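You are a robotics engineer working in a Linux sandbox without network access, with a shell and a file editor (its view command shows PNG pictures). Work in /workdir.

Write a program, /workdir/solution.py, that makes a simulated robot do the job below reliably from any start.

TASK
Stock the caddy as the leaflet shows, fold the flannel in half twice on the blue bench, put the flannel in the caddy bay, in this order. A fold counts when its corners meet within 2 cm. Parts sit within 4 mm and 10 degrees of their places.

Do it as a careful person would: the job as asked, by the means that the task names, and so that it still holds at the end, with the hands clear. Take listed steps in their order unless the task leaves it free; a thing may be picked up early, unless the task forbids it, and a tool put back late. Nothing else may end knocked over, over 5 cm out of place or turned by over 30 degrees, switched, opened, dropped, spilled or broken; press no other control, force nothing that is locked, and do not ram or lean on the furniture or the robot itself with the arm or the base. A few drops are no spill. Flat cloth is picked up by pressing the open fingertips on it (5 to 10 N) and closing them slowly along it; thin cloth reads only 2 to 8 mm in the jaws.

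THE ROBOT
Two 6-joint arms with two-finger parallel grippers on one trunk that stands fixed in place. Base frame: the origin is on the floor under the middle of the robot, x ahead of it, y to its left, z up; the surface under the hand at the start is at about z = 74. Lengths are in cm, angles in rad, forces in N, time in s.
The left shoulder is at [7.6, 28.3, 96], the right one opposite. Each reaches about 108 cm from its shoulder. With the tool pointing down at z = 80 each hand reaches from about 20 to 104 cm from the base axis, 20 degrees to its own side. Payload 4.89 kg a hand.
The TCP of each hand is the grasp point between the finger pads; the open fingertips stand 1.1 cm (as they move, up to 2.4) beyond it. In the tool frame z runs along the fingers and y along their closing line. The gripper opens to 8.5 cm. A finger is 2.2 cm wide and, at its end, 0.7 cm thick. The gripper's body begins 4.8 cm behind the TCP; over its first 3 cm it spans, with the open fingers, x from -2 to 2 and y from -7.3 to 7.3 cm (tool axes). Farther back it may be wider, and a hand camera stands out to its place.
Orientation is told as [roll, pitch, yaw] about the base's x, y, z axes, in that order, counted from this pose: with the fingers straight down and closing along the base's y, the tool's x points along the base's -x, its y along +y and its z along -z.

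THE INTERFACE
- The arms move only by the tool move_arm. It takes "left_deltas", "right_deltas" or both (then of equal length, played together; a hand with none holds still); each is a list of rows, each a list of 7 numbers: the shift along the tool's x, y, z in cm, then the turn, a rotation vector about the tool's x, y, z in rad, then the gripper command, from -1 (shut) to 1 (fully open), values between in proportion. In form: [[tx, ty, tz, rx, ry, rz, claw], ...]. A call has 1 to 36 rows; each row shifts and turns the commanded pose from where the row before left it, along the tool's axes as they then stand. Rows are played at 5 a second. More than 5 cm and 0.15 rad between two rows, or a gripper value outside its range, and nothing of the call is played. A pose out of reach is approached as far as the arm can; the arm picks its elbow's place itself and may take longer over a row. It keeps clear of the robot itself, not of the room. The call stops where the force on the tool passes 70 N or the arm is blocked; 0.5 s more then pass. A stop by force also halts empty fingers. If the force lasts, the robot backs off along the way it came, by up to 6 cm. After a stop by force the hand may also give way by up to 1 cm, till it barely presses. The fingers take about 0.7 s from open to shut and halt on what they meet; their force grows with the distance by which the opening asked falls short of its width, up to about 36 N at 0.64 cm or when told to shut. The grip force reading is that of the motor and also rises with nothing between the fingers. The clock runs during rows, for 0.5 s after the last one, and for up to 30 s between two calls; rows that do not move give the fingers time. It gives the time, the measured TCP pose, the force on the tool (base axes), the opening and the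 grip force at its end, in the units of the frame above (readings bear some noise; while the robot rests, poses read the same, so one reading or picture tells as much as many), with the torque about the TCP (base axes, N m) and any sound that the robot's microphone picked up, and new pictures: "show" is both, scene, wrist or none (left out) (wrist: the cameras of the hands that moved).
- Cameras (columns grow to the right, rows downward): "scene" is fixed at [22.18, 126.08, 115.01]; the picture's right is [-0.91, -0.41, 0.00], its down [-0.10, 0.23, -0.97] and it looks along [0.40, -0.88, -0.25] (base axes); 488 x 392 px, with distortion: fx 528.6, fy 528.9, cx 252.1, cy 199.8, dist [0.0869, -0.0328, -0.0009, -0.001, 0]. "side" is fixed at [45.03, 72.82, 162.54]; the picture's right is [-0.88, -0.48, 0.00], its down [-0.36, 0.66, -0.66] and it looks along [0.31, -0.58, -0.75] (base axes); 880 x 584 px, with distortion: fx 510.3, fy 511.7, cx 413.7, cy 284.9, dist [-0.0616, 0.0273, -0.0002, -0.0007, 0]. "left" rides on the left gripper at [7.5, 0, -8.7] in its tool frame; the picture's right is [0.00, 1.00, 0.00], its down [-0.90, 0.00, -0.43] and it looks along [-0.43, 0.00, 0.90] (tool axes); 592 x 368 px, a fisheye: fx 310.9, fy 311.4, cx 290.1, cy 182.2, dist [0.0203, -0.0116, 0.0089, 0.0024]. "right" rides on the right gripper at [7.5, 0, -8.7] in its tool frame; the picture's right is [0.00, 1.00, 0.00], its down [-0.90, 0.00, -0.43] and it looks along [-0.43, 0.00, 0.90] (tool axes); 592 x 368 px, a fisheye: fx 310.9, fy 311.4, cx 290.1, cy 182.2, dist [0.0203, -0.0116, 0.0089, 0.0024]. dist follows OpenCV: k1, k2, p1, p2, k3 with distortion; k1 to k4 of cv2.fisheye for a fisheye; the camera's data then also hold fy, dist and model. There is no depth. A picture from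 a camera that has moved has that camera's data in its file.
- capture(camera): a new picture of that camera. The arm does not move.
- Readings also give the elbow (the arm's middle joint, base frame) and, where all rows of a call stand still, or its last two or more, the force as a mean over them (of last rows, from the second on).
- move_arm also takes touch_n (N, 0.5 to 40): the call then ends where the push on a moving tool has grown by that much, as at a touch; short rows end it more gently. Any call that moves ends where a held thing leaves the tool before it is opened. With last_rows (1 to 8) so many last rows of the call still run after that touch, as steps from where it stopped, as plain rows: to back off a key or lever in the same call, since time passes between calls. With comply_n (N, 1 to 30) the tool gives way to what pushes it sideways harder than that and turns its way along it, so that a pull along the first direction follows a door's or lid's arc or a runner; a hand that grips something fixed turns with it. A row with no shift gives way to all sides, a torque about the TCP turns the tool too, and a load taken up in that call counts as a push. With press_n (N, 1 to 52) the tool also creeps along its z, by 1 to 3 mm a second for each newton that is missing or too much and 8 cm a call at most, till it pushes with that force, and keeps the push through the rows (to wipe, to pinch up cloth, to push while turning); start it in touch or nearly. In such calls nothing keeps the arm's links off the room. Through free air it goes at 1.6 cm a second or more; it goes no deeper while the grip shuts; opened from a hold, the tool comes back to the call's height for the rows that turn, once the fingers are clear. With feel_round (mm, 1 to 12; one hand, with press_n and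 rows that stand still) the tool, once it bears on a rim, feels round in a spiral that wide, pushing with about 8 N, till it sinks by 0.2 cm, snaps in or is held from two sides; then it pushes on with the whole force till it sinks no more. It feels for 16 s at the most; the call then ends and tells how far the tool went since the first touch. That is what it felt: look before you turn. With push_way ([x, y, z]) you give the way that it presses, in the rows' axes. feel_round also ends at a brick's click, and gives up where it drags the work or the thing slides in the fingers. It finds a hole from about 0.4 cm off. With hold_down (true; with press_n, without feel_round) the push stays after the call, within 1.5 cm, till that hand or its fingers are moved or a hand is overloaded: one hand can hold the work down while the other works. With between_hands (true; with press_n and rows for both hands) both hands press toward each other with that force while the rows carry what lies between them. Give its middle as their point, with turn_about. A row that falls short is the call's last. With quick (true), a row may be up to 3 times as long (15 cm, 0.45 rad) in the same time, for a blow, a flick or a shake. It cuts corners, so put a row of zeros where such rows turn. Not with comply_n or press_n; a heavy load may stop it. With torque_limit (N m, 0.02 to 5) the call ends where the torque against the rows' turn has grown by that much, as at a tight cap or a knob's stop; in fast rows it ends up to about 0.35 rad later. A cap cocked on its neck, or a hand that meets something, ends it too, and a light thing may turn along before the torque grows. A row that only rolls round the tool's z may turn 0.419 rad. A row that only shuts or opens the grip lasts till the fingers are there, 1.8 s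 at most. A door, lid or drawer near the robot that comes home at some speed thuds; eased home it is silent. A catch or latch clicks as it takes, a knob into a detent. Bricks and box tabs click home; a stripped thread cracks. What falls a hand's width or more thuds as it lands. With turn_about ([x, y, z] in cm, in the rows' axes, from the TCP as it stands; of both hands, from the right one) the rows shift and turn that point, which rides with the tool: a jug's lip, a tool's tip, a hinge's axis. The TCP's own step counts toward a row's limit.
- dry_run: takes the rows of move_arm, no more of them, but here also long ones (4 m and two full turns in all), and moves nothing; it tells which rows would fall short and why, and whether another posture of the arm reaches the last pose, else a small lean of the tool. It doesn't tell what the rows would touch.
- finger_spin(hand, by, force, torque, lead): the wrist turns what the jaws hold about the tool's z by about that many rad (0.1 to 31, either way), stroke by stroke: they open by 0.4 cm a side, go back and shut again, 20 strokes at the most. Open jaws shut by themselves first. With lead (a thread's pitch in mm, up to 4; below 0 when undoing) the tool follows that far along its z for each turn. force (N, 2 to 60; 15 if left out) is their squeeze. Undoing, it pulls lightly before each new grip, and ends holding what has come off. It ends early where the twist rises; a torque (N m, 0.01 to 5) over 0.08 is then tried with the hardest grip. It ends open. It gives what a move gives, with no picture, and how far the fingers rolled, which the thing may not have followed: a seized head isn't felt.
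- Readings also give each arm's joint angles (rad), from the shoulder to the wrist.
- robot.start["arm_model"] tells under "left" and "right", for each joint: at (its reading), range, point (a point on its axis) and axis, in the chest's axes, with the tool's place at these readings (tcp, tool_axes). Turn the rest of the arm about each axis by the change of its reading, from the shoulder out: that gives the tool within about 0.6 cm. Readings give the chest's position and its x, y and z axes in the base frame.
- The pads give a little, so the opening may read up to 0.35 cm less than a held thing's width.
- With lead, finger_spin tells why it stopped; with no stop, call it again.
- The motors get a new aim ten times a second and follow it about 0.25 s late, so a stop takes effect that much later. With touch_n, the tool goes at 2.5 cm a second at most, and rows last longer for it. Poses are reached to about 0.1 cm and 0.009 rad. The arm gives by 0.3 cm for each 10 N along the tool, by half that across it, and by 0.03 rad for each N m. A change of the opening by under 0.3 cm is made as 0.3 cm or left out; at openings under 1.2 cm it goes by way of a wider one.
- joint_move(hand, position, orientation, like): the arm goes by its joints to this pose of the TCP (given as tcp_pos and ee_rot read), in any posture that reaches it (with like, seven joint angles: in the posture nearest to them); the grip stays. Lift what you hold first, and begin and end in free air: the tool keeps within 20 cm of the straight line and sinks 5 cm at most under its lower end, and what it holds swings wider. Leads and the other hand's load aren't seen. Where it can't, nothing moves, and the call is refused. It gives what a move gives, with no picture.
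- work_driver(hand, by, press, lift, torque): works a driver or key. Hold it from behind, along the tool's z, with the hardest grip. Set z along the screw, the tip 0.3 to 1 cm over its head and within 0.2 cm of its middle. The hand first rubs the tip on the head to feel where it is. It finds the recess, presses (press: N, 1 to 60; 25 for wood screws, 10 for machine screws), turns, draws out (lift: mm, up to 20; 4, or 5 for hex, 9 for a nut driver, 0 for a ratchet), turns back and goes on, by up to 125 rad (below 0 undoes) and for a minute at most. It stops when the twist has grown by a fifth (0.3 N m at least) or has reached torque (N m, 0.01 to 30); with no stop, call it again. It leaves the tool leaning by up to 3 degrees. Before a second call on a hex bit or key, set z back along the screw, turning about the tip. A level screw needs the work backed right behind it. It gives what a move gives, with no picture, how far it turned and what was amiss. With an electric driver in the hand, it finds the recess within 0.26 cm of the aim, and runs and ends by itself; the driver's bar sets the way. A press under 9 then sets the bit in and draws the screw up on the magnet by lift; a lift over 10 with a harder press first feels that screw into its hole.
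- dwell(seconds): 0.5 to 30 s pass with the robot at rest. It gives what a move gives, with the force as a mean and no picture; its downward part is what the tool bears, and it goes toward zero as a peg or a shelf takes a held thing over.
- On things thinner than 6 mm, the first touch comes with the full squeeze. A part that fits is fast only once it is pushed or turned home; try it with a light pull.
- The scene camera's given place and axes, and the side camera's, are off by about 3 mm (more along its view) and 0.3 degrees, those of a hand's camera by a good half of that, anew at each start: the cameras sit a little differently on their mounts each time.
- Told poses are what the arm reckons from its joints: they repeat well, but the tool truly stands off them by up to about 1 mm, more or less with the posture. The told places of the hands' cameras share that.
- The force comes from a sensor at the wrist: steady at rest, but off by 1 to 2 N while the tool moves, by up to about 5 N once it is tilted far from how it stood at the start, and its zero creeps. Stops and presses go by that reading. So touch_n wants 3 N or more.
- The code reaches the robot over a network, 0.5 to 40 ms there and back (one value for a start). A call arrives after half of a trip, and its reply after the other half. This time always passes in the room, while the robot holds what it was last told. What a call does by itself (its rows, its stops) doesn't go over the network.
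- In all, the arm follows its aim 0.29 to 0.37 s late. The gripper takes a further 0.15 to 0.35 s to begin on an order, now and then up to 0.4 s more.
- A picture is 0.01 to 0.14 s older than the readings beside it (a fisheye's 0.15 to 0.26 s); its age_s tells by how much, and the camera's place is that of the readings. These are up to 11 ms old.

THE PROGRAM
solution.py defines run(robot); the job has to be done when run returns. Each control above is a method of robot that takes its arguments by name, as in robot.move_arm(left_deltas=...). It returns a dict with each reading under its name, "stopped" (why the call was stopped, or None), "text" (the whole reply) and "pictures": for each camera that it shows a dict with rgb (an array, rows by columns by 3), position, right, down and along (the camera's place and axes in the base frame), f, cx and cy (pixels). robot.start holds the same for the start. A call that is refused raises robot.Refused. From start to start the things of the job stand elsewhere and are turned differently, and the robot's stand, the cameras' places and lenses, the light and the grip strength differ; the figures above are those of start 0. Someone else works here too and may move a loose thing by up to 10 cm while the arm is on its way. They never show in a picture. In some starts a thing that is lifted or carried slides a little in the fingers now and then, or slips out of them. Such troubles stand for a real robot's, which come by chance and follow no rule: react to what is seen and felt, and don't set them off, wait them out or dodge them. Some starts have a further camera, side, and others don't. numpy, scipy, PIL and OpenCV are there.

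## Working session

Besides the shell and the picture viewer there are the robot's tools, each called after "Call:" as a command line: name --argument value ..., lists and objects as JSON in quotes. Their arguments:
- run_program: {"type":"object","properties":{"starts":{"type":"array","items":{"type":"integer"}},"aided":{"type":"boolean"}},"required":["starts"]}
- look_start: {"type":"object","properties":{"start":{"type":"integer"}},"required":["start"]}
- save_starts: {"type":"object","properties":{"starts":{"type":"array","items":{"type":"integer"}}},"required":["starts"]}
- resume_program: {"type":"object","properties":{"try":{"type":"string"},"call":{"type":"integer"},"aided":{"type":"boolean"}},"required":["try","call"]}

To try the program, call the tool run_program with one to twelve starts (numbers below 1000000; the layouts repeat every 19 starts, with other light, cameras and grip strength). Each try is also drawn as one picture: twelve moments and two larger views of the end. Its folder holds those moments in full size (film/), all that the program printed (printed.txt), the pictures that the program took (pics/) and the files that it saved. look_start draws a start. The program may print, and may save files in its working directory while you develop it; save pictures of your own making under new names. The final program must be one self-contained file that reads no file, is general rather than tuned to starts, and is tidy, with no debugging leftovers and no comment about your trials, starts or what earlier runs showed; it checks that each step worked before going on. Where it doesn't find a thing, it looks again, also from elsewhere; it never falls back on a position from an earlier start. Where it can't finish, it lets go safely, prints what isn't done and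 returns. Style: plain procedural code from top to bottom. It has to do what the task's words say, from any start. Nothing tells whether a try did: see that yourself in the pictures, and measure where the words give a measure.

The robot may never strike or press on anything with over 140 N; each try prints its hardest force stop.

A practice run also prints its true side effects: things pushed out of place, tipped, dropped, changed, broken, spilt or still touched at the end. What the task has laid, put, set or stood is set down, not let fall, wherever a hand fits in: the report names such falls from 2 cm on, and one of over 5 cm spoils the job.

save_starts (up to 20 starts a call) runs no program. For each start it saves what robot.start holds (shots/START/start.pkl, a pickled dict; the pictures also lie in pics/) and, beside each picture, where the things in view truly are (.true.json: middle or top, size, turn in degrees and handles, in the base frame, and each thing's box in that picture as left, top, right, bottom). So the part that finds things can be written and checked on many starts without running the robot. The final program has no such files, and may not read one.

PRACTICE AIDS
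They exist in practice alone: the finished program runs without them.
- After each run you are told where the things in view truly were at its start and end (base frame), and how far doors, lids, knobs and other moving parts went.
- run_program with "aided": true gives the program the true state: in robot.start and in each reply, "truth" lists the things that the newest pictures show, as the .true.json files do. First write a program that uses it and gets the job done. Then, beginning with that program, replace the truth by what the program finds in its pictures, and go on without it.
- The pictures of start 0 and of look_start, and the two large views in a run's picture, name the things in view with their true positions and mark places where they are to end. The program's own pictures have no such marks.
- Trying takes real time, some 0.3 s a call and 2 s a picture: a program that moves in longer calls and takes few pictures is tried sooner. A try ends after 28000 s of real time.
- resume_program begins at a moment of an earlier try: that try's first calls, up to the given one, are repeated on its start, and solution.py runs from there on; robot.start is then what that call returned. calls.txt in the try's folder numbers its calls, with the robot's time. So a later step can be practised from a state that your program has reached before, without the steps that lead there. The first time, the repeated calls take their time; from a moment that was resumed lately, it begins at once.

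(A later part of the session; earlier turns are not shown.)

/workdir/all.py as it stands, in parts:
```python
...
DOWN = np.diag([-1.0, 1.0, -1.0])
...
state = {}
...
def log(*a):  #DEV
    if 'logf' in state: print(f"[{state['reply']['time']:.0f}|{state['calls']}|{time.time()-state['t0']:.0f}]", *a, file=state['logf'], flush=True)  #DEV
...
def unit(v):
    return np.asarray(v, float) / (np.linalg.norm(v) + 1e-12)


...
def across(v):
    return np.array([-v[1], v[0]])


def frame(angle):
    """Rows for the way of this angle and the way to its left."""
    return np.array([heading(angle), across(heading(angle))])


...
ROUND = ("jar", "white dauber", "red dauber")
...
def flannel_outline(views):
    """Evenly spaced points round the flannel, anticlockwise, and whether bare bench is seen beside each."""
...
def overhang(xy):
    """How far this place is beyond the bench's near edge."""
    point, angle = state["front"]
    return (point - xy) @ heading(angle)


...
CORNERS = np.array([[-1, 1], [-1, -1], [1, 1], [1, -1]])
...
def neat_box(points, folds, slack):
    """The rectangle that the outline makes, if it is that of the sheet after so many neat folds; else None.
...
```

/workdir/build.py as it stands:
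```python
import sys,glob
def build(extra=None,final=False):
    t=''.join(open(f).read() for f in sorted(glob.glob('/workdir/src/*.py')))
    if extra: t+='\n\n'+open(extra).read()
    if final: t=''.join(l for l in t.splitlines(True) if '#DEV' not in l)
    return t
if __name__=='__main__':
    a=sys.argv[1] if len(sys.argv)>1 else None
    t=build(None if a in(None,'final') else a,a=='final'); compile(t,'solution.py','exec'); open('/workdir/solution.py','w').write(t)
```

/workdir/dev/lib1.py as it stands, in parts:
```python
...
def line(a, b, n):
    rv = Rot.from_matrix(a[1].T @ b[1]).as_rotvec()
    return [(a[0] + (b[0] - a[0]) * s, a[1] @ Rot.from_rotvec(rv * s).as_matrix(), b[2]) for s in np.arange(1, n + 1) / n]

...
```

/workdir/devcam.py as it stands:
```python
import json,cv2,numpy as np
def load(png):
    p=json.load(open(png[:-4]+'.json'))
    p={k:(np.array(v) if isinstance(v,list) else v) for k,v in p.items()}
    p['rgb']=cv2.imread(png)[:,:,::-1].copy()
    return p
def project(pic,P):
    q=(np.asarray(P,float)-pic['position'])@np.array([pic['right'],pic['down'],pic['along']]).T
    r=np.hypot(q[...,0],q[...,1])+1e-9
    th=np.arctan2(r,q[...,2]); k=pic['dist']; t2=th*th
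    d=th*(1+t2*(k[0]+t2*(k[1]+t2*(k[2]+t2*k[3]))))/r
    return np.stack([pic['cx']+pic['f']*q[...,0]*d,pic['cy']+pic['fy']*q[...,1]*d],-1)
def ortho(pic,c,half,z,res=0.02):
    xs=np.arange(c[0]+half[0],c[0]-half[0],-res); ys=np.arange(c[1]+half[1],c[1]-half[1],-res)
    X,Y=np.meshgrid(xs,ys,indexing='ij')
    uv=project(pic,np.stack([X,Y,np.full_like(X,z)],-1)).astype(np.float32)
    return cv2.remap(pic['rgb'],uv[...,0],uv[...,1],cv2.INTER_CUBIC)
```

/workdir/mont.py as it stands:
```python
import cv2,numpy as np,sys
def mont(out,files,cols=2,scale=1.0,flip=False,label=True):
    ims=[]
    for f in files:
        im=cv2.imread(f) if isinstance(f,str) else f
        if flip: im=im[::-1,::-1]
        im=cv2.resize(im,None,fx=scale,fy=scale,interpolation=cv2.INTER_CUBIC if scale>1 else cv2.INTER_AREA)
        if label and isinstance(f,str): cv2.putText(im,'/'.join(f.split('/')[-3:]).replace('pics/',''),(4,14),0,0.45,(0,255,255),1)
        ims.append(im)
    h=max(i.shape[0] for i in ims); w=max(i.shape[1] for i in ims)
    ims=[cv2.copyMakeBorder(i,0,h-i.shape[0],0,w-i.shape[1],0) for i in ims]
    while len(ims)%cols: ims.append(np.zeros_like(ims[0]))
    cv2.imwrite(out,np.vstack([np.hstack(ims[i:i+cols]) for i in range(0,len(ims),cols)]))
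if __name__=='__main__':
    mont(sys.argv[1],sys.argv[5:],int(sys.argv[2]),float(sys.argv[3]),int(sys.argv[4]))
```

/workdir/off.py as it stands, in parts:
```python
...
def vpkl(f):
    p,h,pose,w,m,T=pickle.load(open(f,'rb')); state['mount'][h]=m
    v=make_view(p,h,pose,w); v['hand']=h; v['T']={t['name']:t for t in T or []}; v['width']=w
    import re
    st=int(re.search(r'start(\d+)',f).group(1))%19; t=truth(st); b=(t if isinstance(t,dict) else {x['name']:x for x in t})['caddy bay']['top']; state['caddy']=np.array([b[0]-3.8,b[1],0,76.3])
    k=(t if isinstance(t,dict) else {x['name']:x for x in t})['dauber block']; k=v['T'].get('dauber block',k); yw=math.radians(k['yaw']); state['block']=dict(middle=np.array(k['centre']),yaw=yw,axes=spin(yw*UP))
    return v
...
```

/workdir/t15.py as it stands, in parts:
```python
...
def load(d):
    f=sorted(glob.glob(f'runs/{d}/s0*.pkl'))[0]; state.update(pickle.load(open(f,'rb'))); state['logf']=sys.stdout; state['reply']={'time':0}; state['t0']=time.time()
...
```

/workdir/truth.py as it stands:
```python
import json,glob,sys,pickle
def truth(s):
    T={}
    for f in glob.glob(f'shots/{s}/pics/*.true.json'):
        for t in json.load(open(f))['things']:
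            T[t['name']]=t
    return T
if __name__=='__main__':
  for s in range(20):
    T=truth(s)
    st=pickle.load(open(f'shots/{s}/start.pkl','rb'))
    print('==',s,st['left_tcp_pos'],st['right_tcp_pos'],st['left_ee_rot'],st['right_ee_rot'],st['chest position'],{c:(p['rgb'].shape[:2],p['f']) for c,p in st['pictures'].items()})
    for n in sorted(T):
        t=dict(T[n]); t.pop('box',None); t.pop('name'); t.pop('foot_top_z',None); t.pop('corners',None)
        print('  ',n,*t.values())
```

View /workdir/v/a.png

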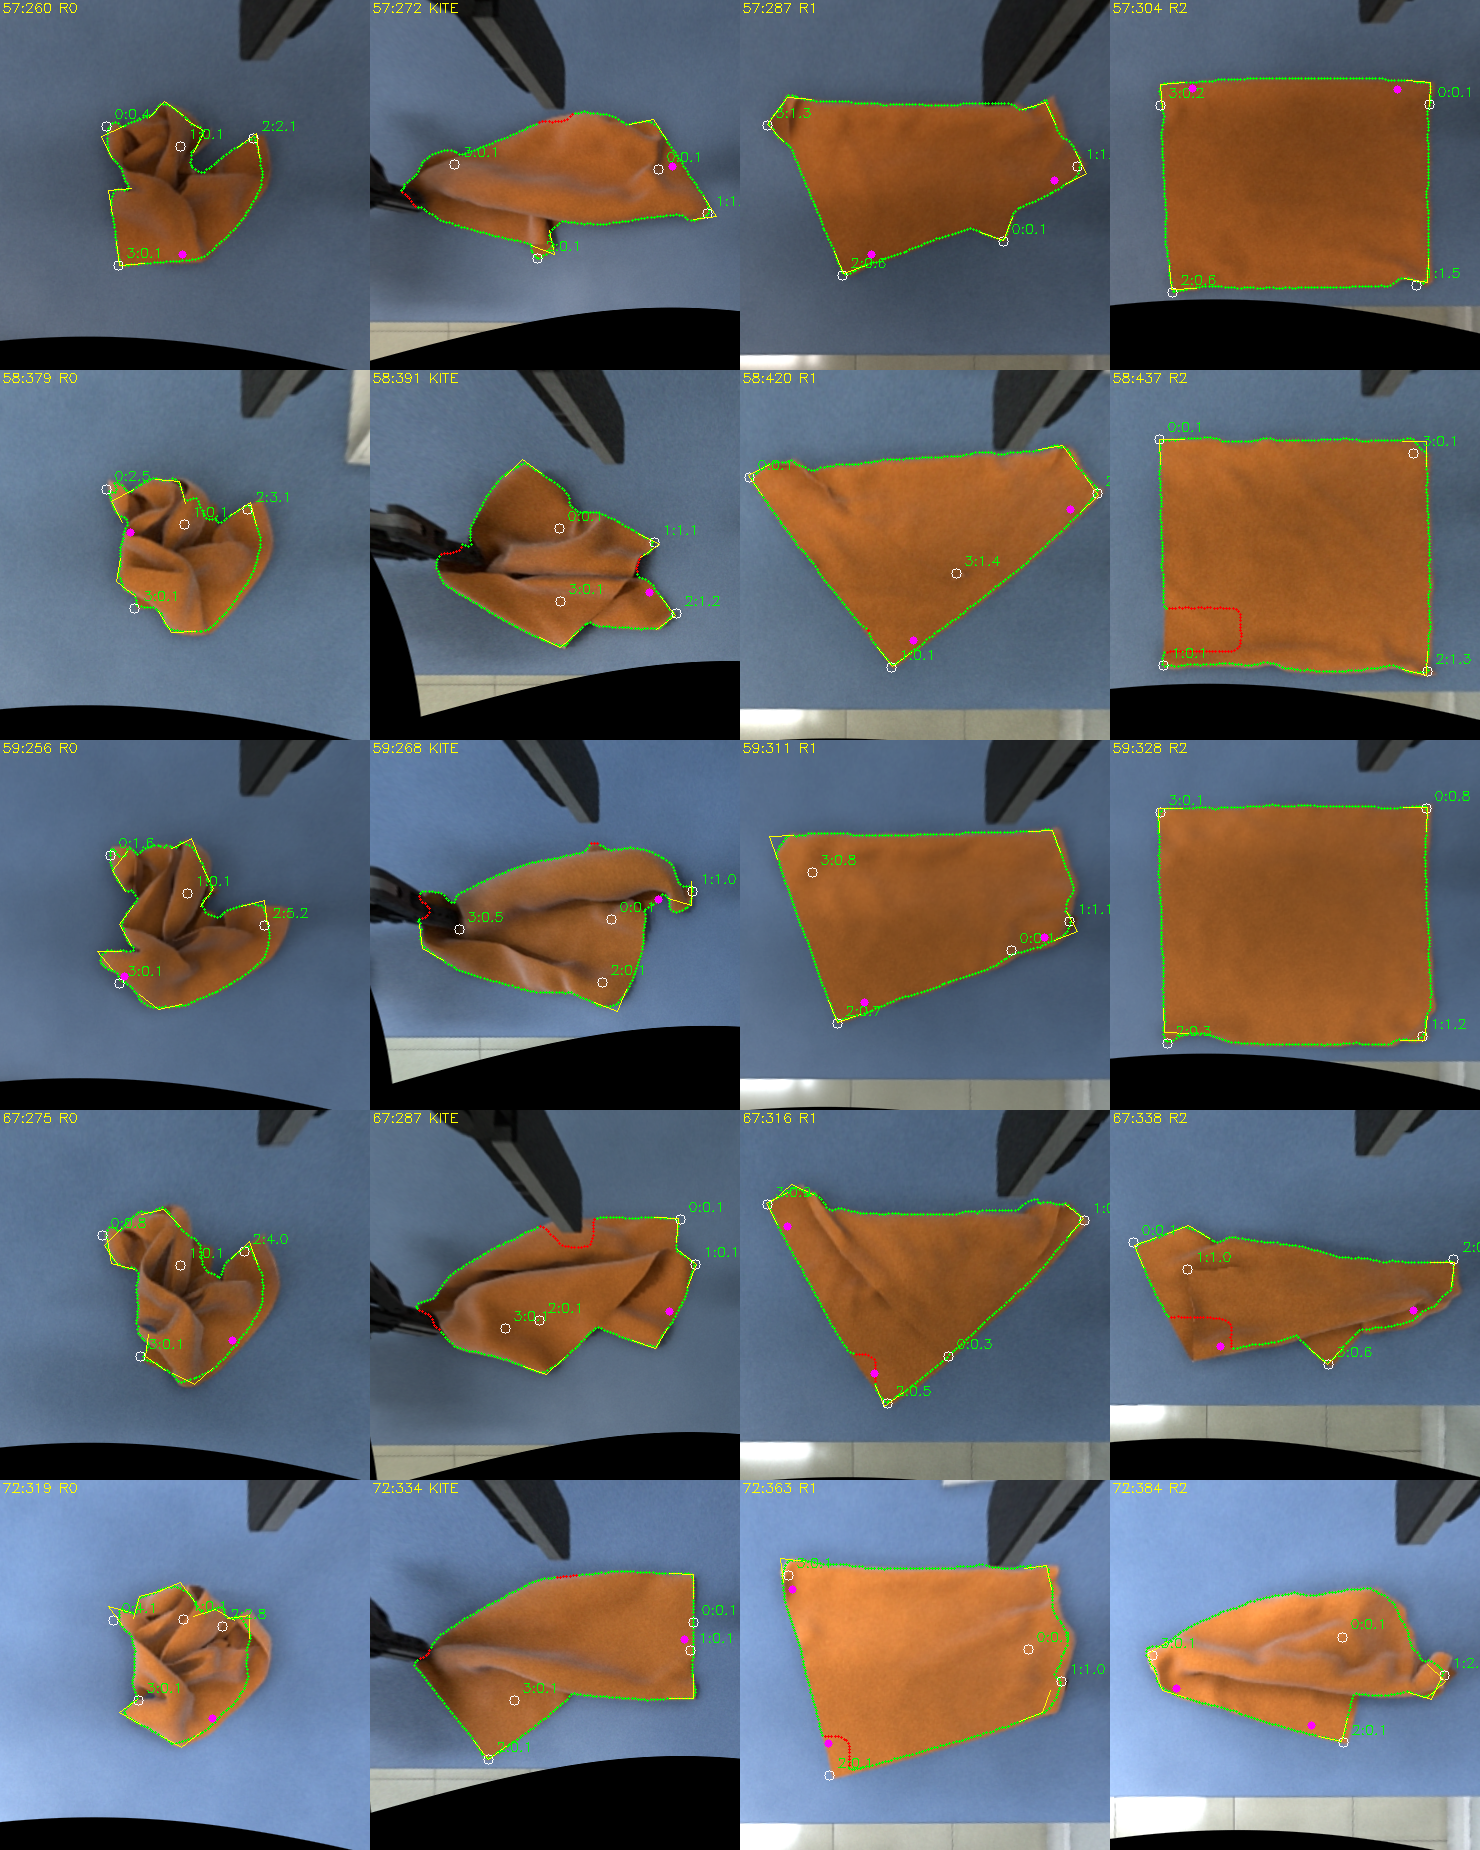

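```bash
cd /workdir
cat > t28.py <<'E'
from off import *
import off,re,os
def local_corners(points, box):
    local=(points-box[:2])@frame(box[2]).T; out=[]
    for signs in CORNERS:
        d=box[3:]/2-local*signs   # distance inward from each side
        off_=[np.median(d[(d[:,k]<2.0)&(np.abs(d[:,1-k]-5.5)<2.5),k]) if ((d[:,k]<2.0)&(np.abs(d[:,1-k]-5.5)<2.5)).sum()>5 else np.nan for k in (0,1)]
        out.append(box[:2]+((box[3:]/2-off_)*signs)@frame(box[2]))
    return np.array(out)
rows=[]
for d in sorted(glob.glob('runs/03[89]_*')):
    for l in open(d+'/log.txt'):
        m=re.match(r'\[\d+\|(\d+)\|\d+\] ROUND \d+ folds 0 share (\S+)',l)
        if not m or float(m.group(2))<0.92: continue
        n=int(m.group(1)); s=pickle.load(open(f'{d}/s{n:04d}.pkl','rb'))
        vs=[vpkl(f'{d}/v{x:04d}.pkl') for x in (n-1,n)]; blk=state['block']; state.update(s); state.setdefault('block',blk)
        if '038' in d: state['block']=blk
        pts,real=flannel_outline(vs); box=neat_box(pts,0,1.6)
        if box is None: continue
        T=np.array(vs[1]['T']['flannel']['own_corners']); C=local_corners(pts,box)
        one=[flannel_outline([v]) for v in vs]; Cs=[local_corners(p,box) for p,_ in one]
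        for i,signs in enumerate(CORNERS):
            if overhang(C[i])>-0.8 or np.isnan(C[i]).any(): continue
            u=unit(signs)@frame(box[2]); t=T[np.linalg.norm(T[:,:2]-C[i],axis=1).argmin()]
            b=[-((p-c[i])@u).max() for (p,_),c in zip(one,Cs)]; ok=[bool(r[np.linalg.norm(p-C[i],axis=1)<4].mean()>0.9) for p,r in one]
            tan=[(C[i]-v['position'][:2])@u/(v['position'][2]-74) for v in vs]
            rows.append((d[5:],n,i,-((pts-C[i])@u).max(),*b,*tan,all(ok),(C[i]-t[:2])@u,(C[i]-t[:2])@across(u),t[2]-74))
pickle.dump(rows,open('v/corners.pkl','wb')); print(len(rows))
E
time python3 t28.py; cat > t29.py <<'E'
import pickle,numpy as np,cv2
R=pickle.load(open('v/corners.pkl','rb')); A=np.array([r[3:] for r in R],float)
ok=A[:,5]>0; print(ok.mean()); A=A[ok&np.isfinite(A).all(1)]
b,b0,b1,t0,t1,_,ret,lat,z=A.T; ze=(b0-b1)/(t1-t0)
im=np.full((500,1500,3),255,np.uint8)
def plot(k,x,y,xr,yr,c,name):
    for v in np.arange(np.ceil(xr[0]),xr[1]): X=int(k*500+(v-xr[0])/(xr[1]-xr[0])*480); cv2.line(im,(X,0),(X,490),(220,220,220)); cv2.putText(im,f'{v:.0f}',(X,495),0,.4,0)
    for v in np.arange(np.ceil(yr[0]),yr[1]): Y=int(490-(v-yr[0])/(yr[1]-yr[0])*480); cv2.line(im,(k*500,Y),(k*500+480,Y),(220,220,220)); cv2.putText(im,f'{v:.0f}',(k*500,Y),0,.4,0)
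    for a,bb,cc in zip(x,y,c): cv2.circle(im,(int(k*500+(a-xr[0])/(xr[1]-xr[0])*480),int(490-(bb-yr[0])/(yr[1]-yr[0])*480)),3,(int(255-min(cc,1.5)*170),0,int(min(cc,1.5)*170)),-1)
    cv2.putText(im,name,(k*500+30,15),0,.5,0)
plot(0,ze,z,(-2,4),(0,3),z,'z est vs z'); plot(1,b,ret,(-1,4),(-1,7),z,'blunt vs retraction'); plot(2,ret,z,(-1,6),(0,3),z,'retraction vs z')
cv2.imwrite('v/a.png',im); print(len(A),np.median(np.abs(t1-t0)))
E
python3 t29.py
```

```text
256
0.48046875
123 0.36001618587532574/workdir/t28.py:25: RuntimeWarning: Mean of empty slice.
  b=[-((p-c[i])@u).max() for (p,_),c in zip(one,Cs)]; ok=[bool(r[np.linalg.norm(p-C[i],axis=1)<4].mean()>0.9) for p,r in one]
numpy/_core/_methods.py:144: RuntimeWarning: invalid value encountered in scalar divide
  ret = ret.dtype.type(ret / rcount)

real	0m24.794s
user	0m23.148s
sys	0m1.793s
```

View /workdir/v/a.png

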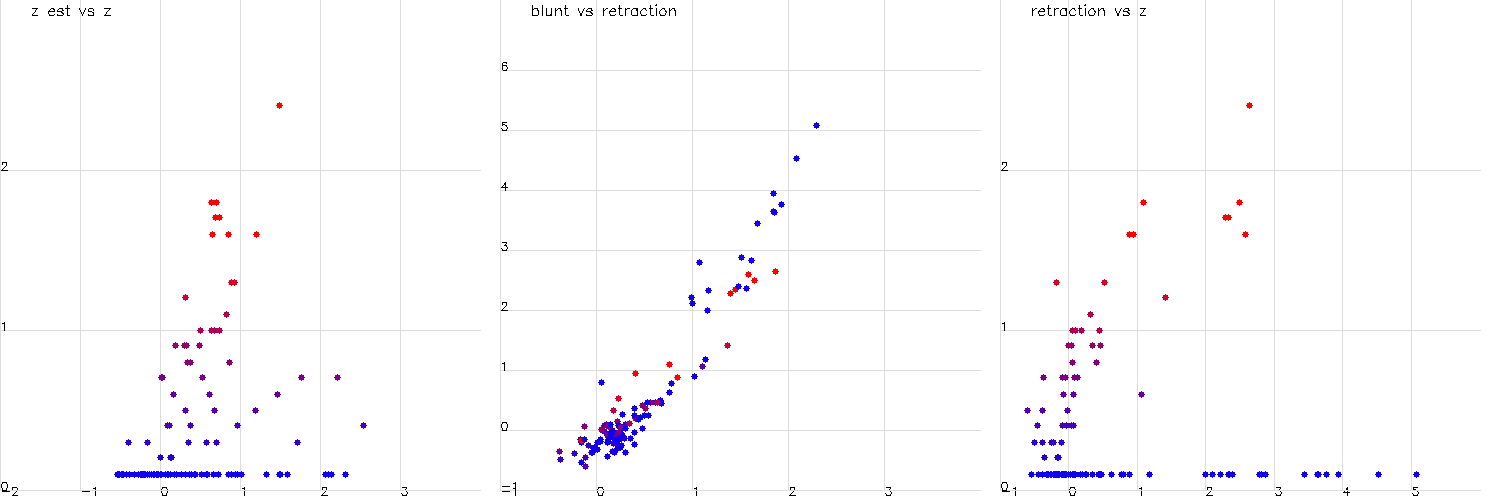

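```bash
cd /workdir; wc -l src/*.py; cat b.sh; cat build.py
```

```text
   403 src/a_core.py
   108 src/b_caddy.py
   156 src/c_parts.py
   408 src/d_stock.py
   206 src/e_flannel.py
   249 src/f_handle.py
   150 src/g_spread.py
   409 src/h_fold.py
    84 src/i_main.py
  2173 total
#!/bin/bash
cd /workdir; cat "$@" > dev/_x.py; python3 build.py dev/_x.py
import sys,glob
def build(extra=None,final=False):
    t=''.join(open(f).read() for f in sorted(glob.glob('/workdir/src/*.py')))
    if extra: t+='\n\n'+open(extra).read()
    if final: t=''.join(l for l in t.splitlines(True) if '#DEV' not in l)
    return t
if __name__=='__main__':
    a=sys.argv[1] if len(sys.argv)>1 else None
    t=build(None if a in(None,'final') else a,a=='final'); compile(t,'solution.py','exec'); open('/workdir/solution.py','w').write(t)
```

```bash
cd /workdir; cat src/a_core.py
```

```text
"""Stock the shoe-shine caddy, spread and fold the flannel, and lay it in the caddy's bay.

Lengths are in cm, angles in rad, all in the base frame. Everything is found with the hand cameras.
"""
import itertools
import math
import time, pickle  #DEV

import cv2
import numpy as np
from scipy import ndimage
from scipy.optimize import least_squares
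from scipy.spatial.transform import Rotation

BENCH_Z = 74.0
AHEAD = np.array([1.0, 0.0])
LEFT = np.array([0.0, 1.0])
UP = np.array([0.0, 0.0, 1.0])
DOWN = np.diag([-1.0, 1.0, -1.0])
HANDS = ("left", "right")
OTHER = {"left": "right", "right": "left"}
SIDE = {"left": 1.0, "right": -1.0}
CAMERA_AT = np.array([7.5, 0.0, -8.7])
OPEN = 8.5

state = {}
np.set_printoptions(precision=2, suppress=True, linewidth=200)  #DEV
def log(*a):  #DEV
    if 'logf' in state: print(f"[{state['reply']['time']:.0f}|{state['calls']}|{time.time()-state['t0']:.0f}]", *a, file=state['logf'], flush=True)  #DEV
def ft(tag, snap=False):  #DEV
    if snap:  #DEV
        r = state["robot"].capture(camera="scene"); state["calls"] += 1  #DEV
        if r.get("truth"): state["T"].update({t["name"]: t for t in r["truth"]})  #DEV
    f = state["T"].get("flannel")  #DEV
    if f and "own_corners" in f: c = np.array(f["own_corners"]); log("FT", tag, c.tolist(), "open", f["lies_open"], "top", f["top_z"], "sides", np.linalg.norm(c - np.roll(c, 1, 0), axis=1).round(1), np.linalg.norm(c[:2] - c[2:], axis=1).round(1)); return c  #DEV


def rel(tag, hands):  #DEV
    c = ft(tag, True)  #DEV
    if c is not None: [log("REL", tag, h, tip_of(h), opening(h)) for h in hands]  #DEV
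def keep(tag):  #DEV
    pickle.dump({k: v for k, v in state.items() if k not in ("robot", "logf", "reply", "pose", "t0")}, open(f"s{state['calls']:04d}.pkl", "wb")); log("KEEP", tag, state["calls"])  #DEV
def restore(robot, path):  #DEV
    begin(robot); state.update(pickle.load(open("/workdir/runs/" + path, "rb"))); note(robot.start); state["calls"] -= 1  #DEV
class Trouble(Exception):
    """A step did not work out."""


# ---------------------------------------------------------------- geometry

def unit(v):
    return np.asarray(v, float) / (np.linalg.norm(v) + 1e-12)


def heading(angle):
    return np.array([math.cos(angle), math.sin(angle)])


def bearing(v):
    return math.atan2(v[1], v[0])


def across(v):
    return np.array([-v[1], v[0]])


def frame(angle):
    """Rows for the way of this angle and the way to its left."""
    return np.array([heading(angle), across(heading(angle))])


def wrap(angle, period=2 * math.pi):
    return (angle + period / 2) % period - period / 2


def at_height(xy, z):
    return np.array([xy[0], xy[1], z], float)


def spin(rotvec):
    return cv2.Rodrigues(np.asarray(rotvec, float))[0]


def angle_between(a, b):
    return Rotation.from_matrix(a.T @ b).magnitude()


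def tool_axes(yaw=0.0, lean=(0.0, 0.0)):
    """Fingers down, turned by yaw, then their tips swung toward `lean` by its length."""
    return spin([lean[1], -lean[0], 0.0]) @ spin(yaw * UP) @ DOWN


def yaw_and_lean(axes):
    lean = unit(axes[:2, 2]) * math.acos(np.clip(-axes[2, 2], -1, 1))
    return bearing((spin([-lean[1], lean[0], 0.0]) @ axes @ DOWN)[:, 0]), lean


def tip_length(width):
    """How far the fingertips stand beyond the TCP at this opening."""
    return math.sqrt(5.73 ** 2 - (width / 2 - 0.54) ** 2) - 3.27


def shoulder(hand):
    return np.array([6.0, 42.0 * SIDE[hand], 96.0])


def arm_plane(hand, position, axes):
    """The wrist's place as seen from the shoulder, and the bearing of the upright plane in which the arm swings."""
    wrist = position - 24.2 * axes[:, 2] - shoulder(hand)
    return wrist, bearing(wrist) + SIDE[hand] * math.asin(13.4 / max(np.hypot(*wrist[:2]), 30.0))


def spare_reach(hand, position, axes):
    """Length left in the arm at this pose; negative where the pose cannot be taken."""
    wrist, plane = arm_plane(hand, position, axes)
    normal = at_height(across(heading(plane)), 0)
    link = np.cross(axes[:, 2], normal)
    if np.hypot(*wrist[:2]) < 30 or np.linalg.norm(link) < 0.35 or abs(yaw_and_lean(axes)[0] - plane) > 2.8:
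        return -1.0
    return 81.7 - np.linalg.norm(wrist - (wrist @ normal) * normal - 10.0 * unit(link))


def arm_balls(hand, position, axes):
    """Rows of (x, y, z, radius) that cover the end of the forearm, the wrist, the gripper and, in the last six, the fingers."""
    wrist, plane = arm_plane(hand, position, axes)
    normal = at_height(across(heading(plane)), 0)
    link = unit(np.cross(axes[:, 2], normal))
    knee = wrist - 10.0 * link
    forearm = knee + SIDE[hand] * 13.4 * normal
    rods = [(wrist, knee - 4.0 * link, 4.5), (knee, forearm, 5.0), (forearm, 0.7 * forearm + 5.0 * UP, 4.5)]
    rods = [(start + shoulder(hand), end + shoulder(hand), radius) for start, end, radius in rods]
    rods += [(position + axes @ start, position + axes @ end, radius) for start, end, radius in (
        ((0, -5.0, -4.5), (0, 5.0, -4.5), 2.3), ((0, 0, -8), (0, 0, -28), 4.2), ((4, 0, -12), CAMERA_AT, 2.5),
        ((-4.5, 0, -10.5), (-4.5, 0, -13), 2.2), ((0, -2.5, 0), (0, 2.5, 0), 2.0))]
    return np.vstack([np.c_[np.linspace(start, end, 6), np.full(6, radius)] for start, end, radius in rods])


def gap_between(first, second):
    """The least distance between two sets of balls."""
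    return (np.linalg.norm(first[:, None, :3] - second[:, :3], axis=-1) - first[:, None, 3] - second[:, 3]).min()


def outward(hand, xy):
    return unit(np.asarray(xy)[:2] - shoulder(hand)[:2])


# ---------------------------------------------------------------- moving the arms

def note(reply):
    state["reply"] = reply
    state["calls"] += 1  #DEV
    if reply.get("truth"): state["T"].update({t["name"]: t for t in reply["truth"]})  #DEV
    for hand in HANDS:
        axes = Rotation.from_euler("xyz", reply[hand + "_ee_rot"]).as_matrix() @ DOWN
        state["pose"][hand] = (np.array(reply[hand + "_tcp_pos"], float), axes)
    return reply


def begin(robot):
    state.update(robot=robot, pose={}, mount={hand: np.zeros(6) for hand in HANDS})
    state.update(calls=-1, T={}, t0=time.time(), logf=open("log.txt", "w"), shots=0)  #DEV
    note(robot.start)
    state["asked"] = {hand: min(opening(hand), OPEN) for hand in HANDS}


def place_of(hand):
    return state["pose"][hand][0]


def axes_of(hand):
    return state["pose"][hand][1]


def yaw_of(hand):
    return yaw_and_lean(axes_of(hand))[0]


def opening(hand):
    return state["reply"][hand + "_width"]


def play(tracks, **options):
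    """Plays lists of (position, axes, opening), one entry a row. Tells whether nothing stopped them."""
    count = max(len(track) for track in tracks.values())
    tracks = {hand: track + track[-1:] * (count - len(track)) for hand, track in tracks.items()}
    before = dict(state["pose"])
    for first in range(0, count, 36):
        deltas = {}
        for hand, track in tracks.items():
            rows = []
            for position, axes, width in track[first:first + 36]:
                last_position, last_axes = before[hand]
                turn = Rotation.from_matrix(last_axes.T @ axes).as_rotvec()
                row = [*last_axes.T @ (position - last_position), *turn, np.clip(2 * width / OPEN - 1, -1, 1)]
                rows.append([float(value) for value in row])
                before[hand] = (position, axes)
                state["asked"][hand] = width
            deltas[hand + "_deltas"] = rows
        reply = note(state["robot"].move_arm(**deltas, show="none", **options))
        for h in tracks: log("   mv", h, place_of(h), "err", place_of(h) - before[h][0], f"{angle_between(axes_of(h), before[h][1]):.3f}", "ypl", np.r_[yaw_and_lean(axes_of(h))], "F", reply[h + "_contact_force"], "M", np.round(100 * axes_of(h).T @ reply[h + "_moment"], 1), "w", opening(h), reply[h + "_grip_force"], (reply["stopped"] or "")[:110], options or "", [v for k, v in reply.items() if "sound" in k or "heard" in k] or "")  #DEV
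        if not reply["stopped"] and max(np.linalg.norm(place_of(hand) - before[hand][0]) for hand in tracks) > 1.5: log("TEXT", reply["text"][:600].replace("\n", " "))  #DEV
        if reply["stopped"] or max(np.linalg.norm(place_of(hand) - before[hand][0]) for hand in tracks) > 2.0:
            return False
    return True


def travel(ways, step=4.0, rest=0, **options):
    """Takes the hands together through lists of (position, axes, opening); None keeps a value."""
    now = {hand: (*state["pose"][hand], state["asked"][hand]) for hand in ways}
    tracks = {hand: [] for hand in ways}
    for index in range(max(len(way) for way in ways.values())):
        goals, count = {}, 1
        for hand, way in ways.items():
            wish = (*way[min(index, len(way) - 1)], None, None, None)
            goals[hand] = [old if new is None else new for old, new in zip(now[hand], wish)]
            turn = np.r_[yaw_and_lean(goals[hand][1])] - np.r_[yaw_and_lean(now[hand][1])]
            count = max(count, math.ceil(np.linalg.norm(goals[hand][0] - now[hand][0]) / step),
                        math.ceil((abs(turn[0]) + np.linalg.norm(turn[1:])) / 0.14))
        for hand in ways:
            start, end = (np.r_[(pose[0], *yaw_and_lean(pose[1]))] for pose in (now[hand], goals[hand]))
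            for mix in np.linspace(start, end, count + 1)[1:]:
                tracks[hand].append((mix[:3], tool_axes(mix[3], mix[4:]), goals[hand][2]))
        now = goals
    return play({hand: track + track[-1:] * rest for hand, track in tracks.items()}, **options)


def move(hand, position=None, axes=None, width=None, **options):
    return travel({hand: [(position, axes, width)]}, **options)


def settle(hand, position, axes):
    """Trims away what is left of the pose error."""
    for _ in range(4):
        tip_error = place_of(hand) - position + 5 * (axes_of(hand) - axes)[:, 2]
        if np.linalg.norm(tip_error) < 0.04 and angle_between(axes_of(hand), axes) < 0.006:
            break
        move(hand, position, axes, rest=1)


def route(hand, position, axes, height, width=None):
    """Way points that go up to `height`, across and down again."""
    start = place_of(hand)
    way = [(at_height(start, height),)] if start[2] < height - 0.5 else []
    way.append((at_height(position, max(height, position[2])), axes, width))
    return way + ([(position,)] if position[2] < height else [])


def park(*hands):
    rests = {hand: np.array([46.0, 50.0 * SIDE[hand], 104.0]) for hand in hands}
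    ways = {hand: route(hand, rest, tool_axes(), BENCH_Z + 14) for hand, rest in rests.items() if np.linalg.norm(place_of(hand) - rest) > 1}
    if ways:
        travel(ways, step=4.8)


# ---------------------------------------------------------------- pictures

def mounted(view, mount):
    """The camera's place and axes, corrected for how it sits on the hand."""
    position, axes = view["told"]
    return {**view, "position": position + axes @ mount[:3], "axes": axes @ spin(mount[3:])}


def project(view, points):
    local = (np.asarray(points, float) - view["position"]) @ view["axes"]
    radius = np.hypot(local[..., 0], local[..., 1]) + 1e-9
    angle = np.arctan2(radius, local[..., 2])
    bent = angle * np.polyval([*view["dist"][::-1], 1.0], angle ** 2)
    return view["centre"] + view["focal"] * local[..., :2] * (bent / radius)[..., None]


def rays(view, pixels):
    flat = (np.asarray(pixels, float) - view["centre"]) / view["focal"]
    bent = np.linalg.norm(flat, axis=-1) + 1e-9
    angle = bent
    for _ in range(5):
        angle = bent / np.polyval([*view["dist"][::-1], 1.0], angle ** 2)
    local = np.concatenate([flat * (np.sin(angle) / bent)[..., None], np.cos(angle)[..., None]], -1)
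    return local @ view["axes"].T


def on_level(view, pixels, z):
    ray = rays(view, pixels)
    return view["position"] + ray * ((z - view["position"][2]) / np.minimum(ray[..., 2], -1e-3))[..., None]


def sample(image, pixels, outside=0.0):
    return ndimage.map_coordinates(np.asarray(image, np.float32), [pixels[..., 1], pixels[..., 0]], order=1, cval=outside)


def box_points(xs, ys, zs):
    return np.array([[x, y, z] for x in xs for y in ys for z in zs], float)


def hull_mask(view, clouds, margin=0):
    mask = np.zeros(view["rgb"].shape[:2], np.uint8)
    for cloud in clouds:
        cv2.fillConvexPoly(mask, cv2.convexHull(np.round(project(view, cloud)).astype(np.int32)), 1)
    return cv2.dilate(mask, disc(margin)) > 0


def disc(radius):
    return cv2.getStructuringElement(cv2.MORPH_ELLIPSE, (2 * int(radius) + 1,) * 2)


def finger_clouds(position, axes, width):
    """Convex point sets that cover the fingers and their links."""
    half, tip, clouds = width / 2, tip_length(width), []
    for side in (-1, 1):
        end = box_points((-1.1, 1.1), (side * half, side * (half + 0.75)), (tip,))
        root = box_points((-1.1, 1.1), (side * half, side * (half + 1.3)), (tip - 3.8,))
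        knuckle = box_points((-1.9, 1.9), (side * (half + 0.1), side * (half + 3.3)), (tip - 3.9,))
        base = box_points((-2.0, 2.0), (side * 0.5, side * 7.0), (-4.8, -7.0))
        clouds += [np.vstack([end, root]), np.vstack([knuckle, base])]
    return [position + cloud @ axes.T for cloud in clouds]


def make_view(picture, hand, pose, width):
    """A picture with its camera, and with its colours taken relative to the bench's blue."""
    axes = np.array([picture["right"], picture["down"], picture["along"]], float).T
    view = mounted({"rgb": np.asarray(picture["rgb"]), "told": (np.array(picture["position"], float), axes),
                    "centre": np.array([picture["cx"], picture["cy"]]), "dist": list(picture["dist"]),
                    "focal": np.array([picture["f"], picture["fy"]]), "pose": pose}, state["mount"][hand])
    colour = cv2.GaussianBlur(view["rgb"].astype(np.float32), (0, 0), 0.8) + 1
    blue = (colour[..., 2] > 1.3 * colour[..., 0]) & (colour[..., 2] > 1.1 * colour[..., 1]) & (colour[..., 2] > 40)
    if blue.mean() > 0.04 or ("blue", hand) not in state:
        state["blue", hand] = np.median(colour[blue], 0) if blue.any() else np.array([70.0, 87.0, 107.0])
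    colour /= state["blue", hand]
    logs = np.log(colour)
    view.update(colour=colour, red=logs[..., 0] - logs[..., 1], blue=logs[..., 2] - logs[..., 1], light=logs[..., 1])
    view["seen"] = ~hull_mask(view, finger_clouds(*pose, width), 7)
    view["bench"] = (np.abs(view["red"] - view["blue"]) < 0.2) & (np.abs(view["blue"]) < 0.14) & view["seen"]
    return view


def look(hand):
    reply = state["robot"].capture(camera=hand)
    picture = reply["pictures"][hand]
    state["calls"] += 1; state["shots"] += 1  #DEV
    if reply.get("truth"): state["T"].update({t["name"]: t for t in reply["truth"]})  #DEV
    pickle.dump((picture, hand, state["pose"][hand], opening(hand), state["mount"][hand], reply.get("truth")), open(f"v{state['calls']:04d}.pkl", "wb"))  #DEV
    log("   look", hand)  #DEV
    return make_view(picture, hand, state["pose"][hand], opening(hand))


def camera_pose(camera, yaw=0.0, lean=(0.0, 0.0)):
    axes = tool_axes(yaw, lean)
    return np.asarray(camera, float) - axes @ CAMERA_AT, axes


# ---------------------------------------------------------------- maps of the bench

CELL = 0.25
MAP_ORIGIN = np.array([40.0, -80.0])
MAP_XY = MAP_ORIGIN + CELL * np.stack(np.mgrid[:380, :640], -1)


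def to_map(view, image, z=BENCH_Z):
    points = np.concatenate([MAP_XY, np.full(MAP_XY.shape[:2] + (1,), z)], -1)
    return sample(image, project(view, points))


def map_value(grid, xy, outside=0.0):
    return sample(grid, ((np.asarray(xy)[..., :2] - MAP_ORIGIN) / CELL)[..., ::-1], outside)


def largest(mask):
    labels, count = ndimage.label(mask)
    return labels == 1 + np.argmax(np.bincount(labels.ravel())[1:]) if count else np.zeros_like(mask, bool)


def filled_hull(mask):
    hull = np.zeros(mask.shape, np.uint8)
    if mask.any():
        cv2.fillConvexPoly(hull, cv2.convexHull(np.argwhere(mask)[:, ::-1].astype(np.int32)), 1)
    return hull > 0


def bare_bench(views):
    """Map of where some picture shows the bare blue top."""
    bare = np.any([to_map(view, view["bench"]) > 0.5 for view in views], 0).astype(np.uint8)
    return cv2.morphologyEx(cv2.morphologyEx(bare, cv2.MORPH_CLOSE, disc(1)), cv2.MORPH_OPEN, disc(2)) > 0


def depth_inside(mask):
    return ndimage.distance_transform_edt(mask) * CELL


def note_things(free):
    """Keeps maps of how far each place is from what takes up the bench's top, and from its edge."""
    taken = cv2.morphologyEx((state["top"] & ~free).astype(np.uint8), cv2.MORPH_OPEN, disc(5)) > 0
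    taken |= caddy_map(0.0) | block_map()
    state["room"] = depth_inside(~taken) - depth_inside(taken)
    state["inside"] = depth_inside(state["top"]) - depth_inside(~state["top"])


def overlap(balls, height):
    """How deep these balls reach into the bench, or into things of this height on it."""
    low = balls[:, 2] - balls[:, 3] - BENCH_Z
    things = np.minimum(balls[:, 3] - map_value(state["room"], balls, 9.0), height - low)
    bench = np.minimum(balls[:, 3] + map_value(state["inside"], balls, -9.0), -low)
    return max(things.max(), bench.max(), 0.0)
```

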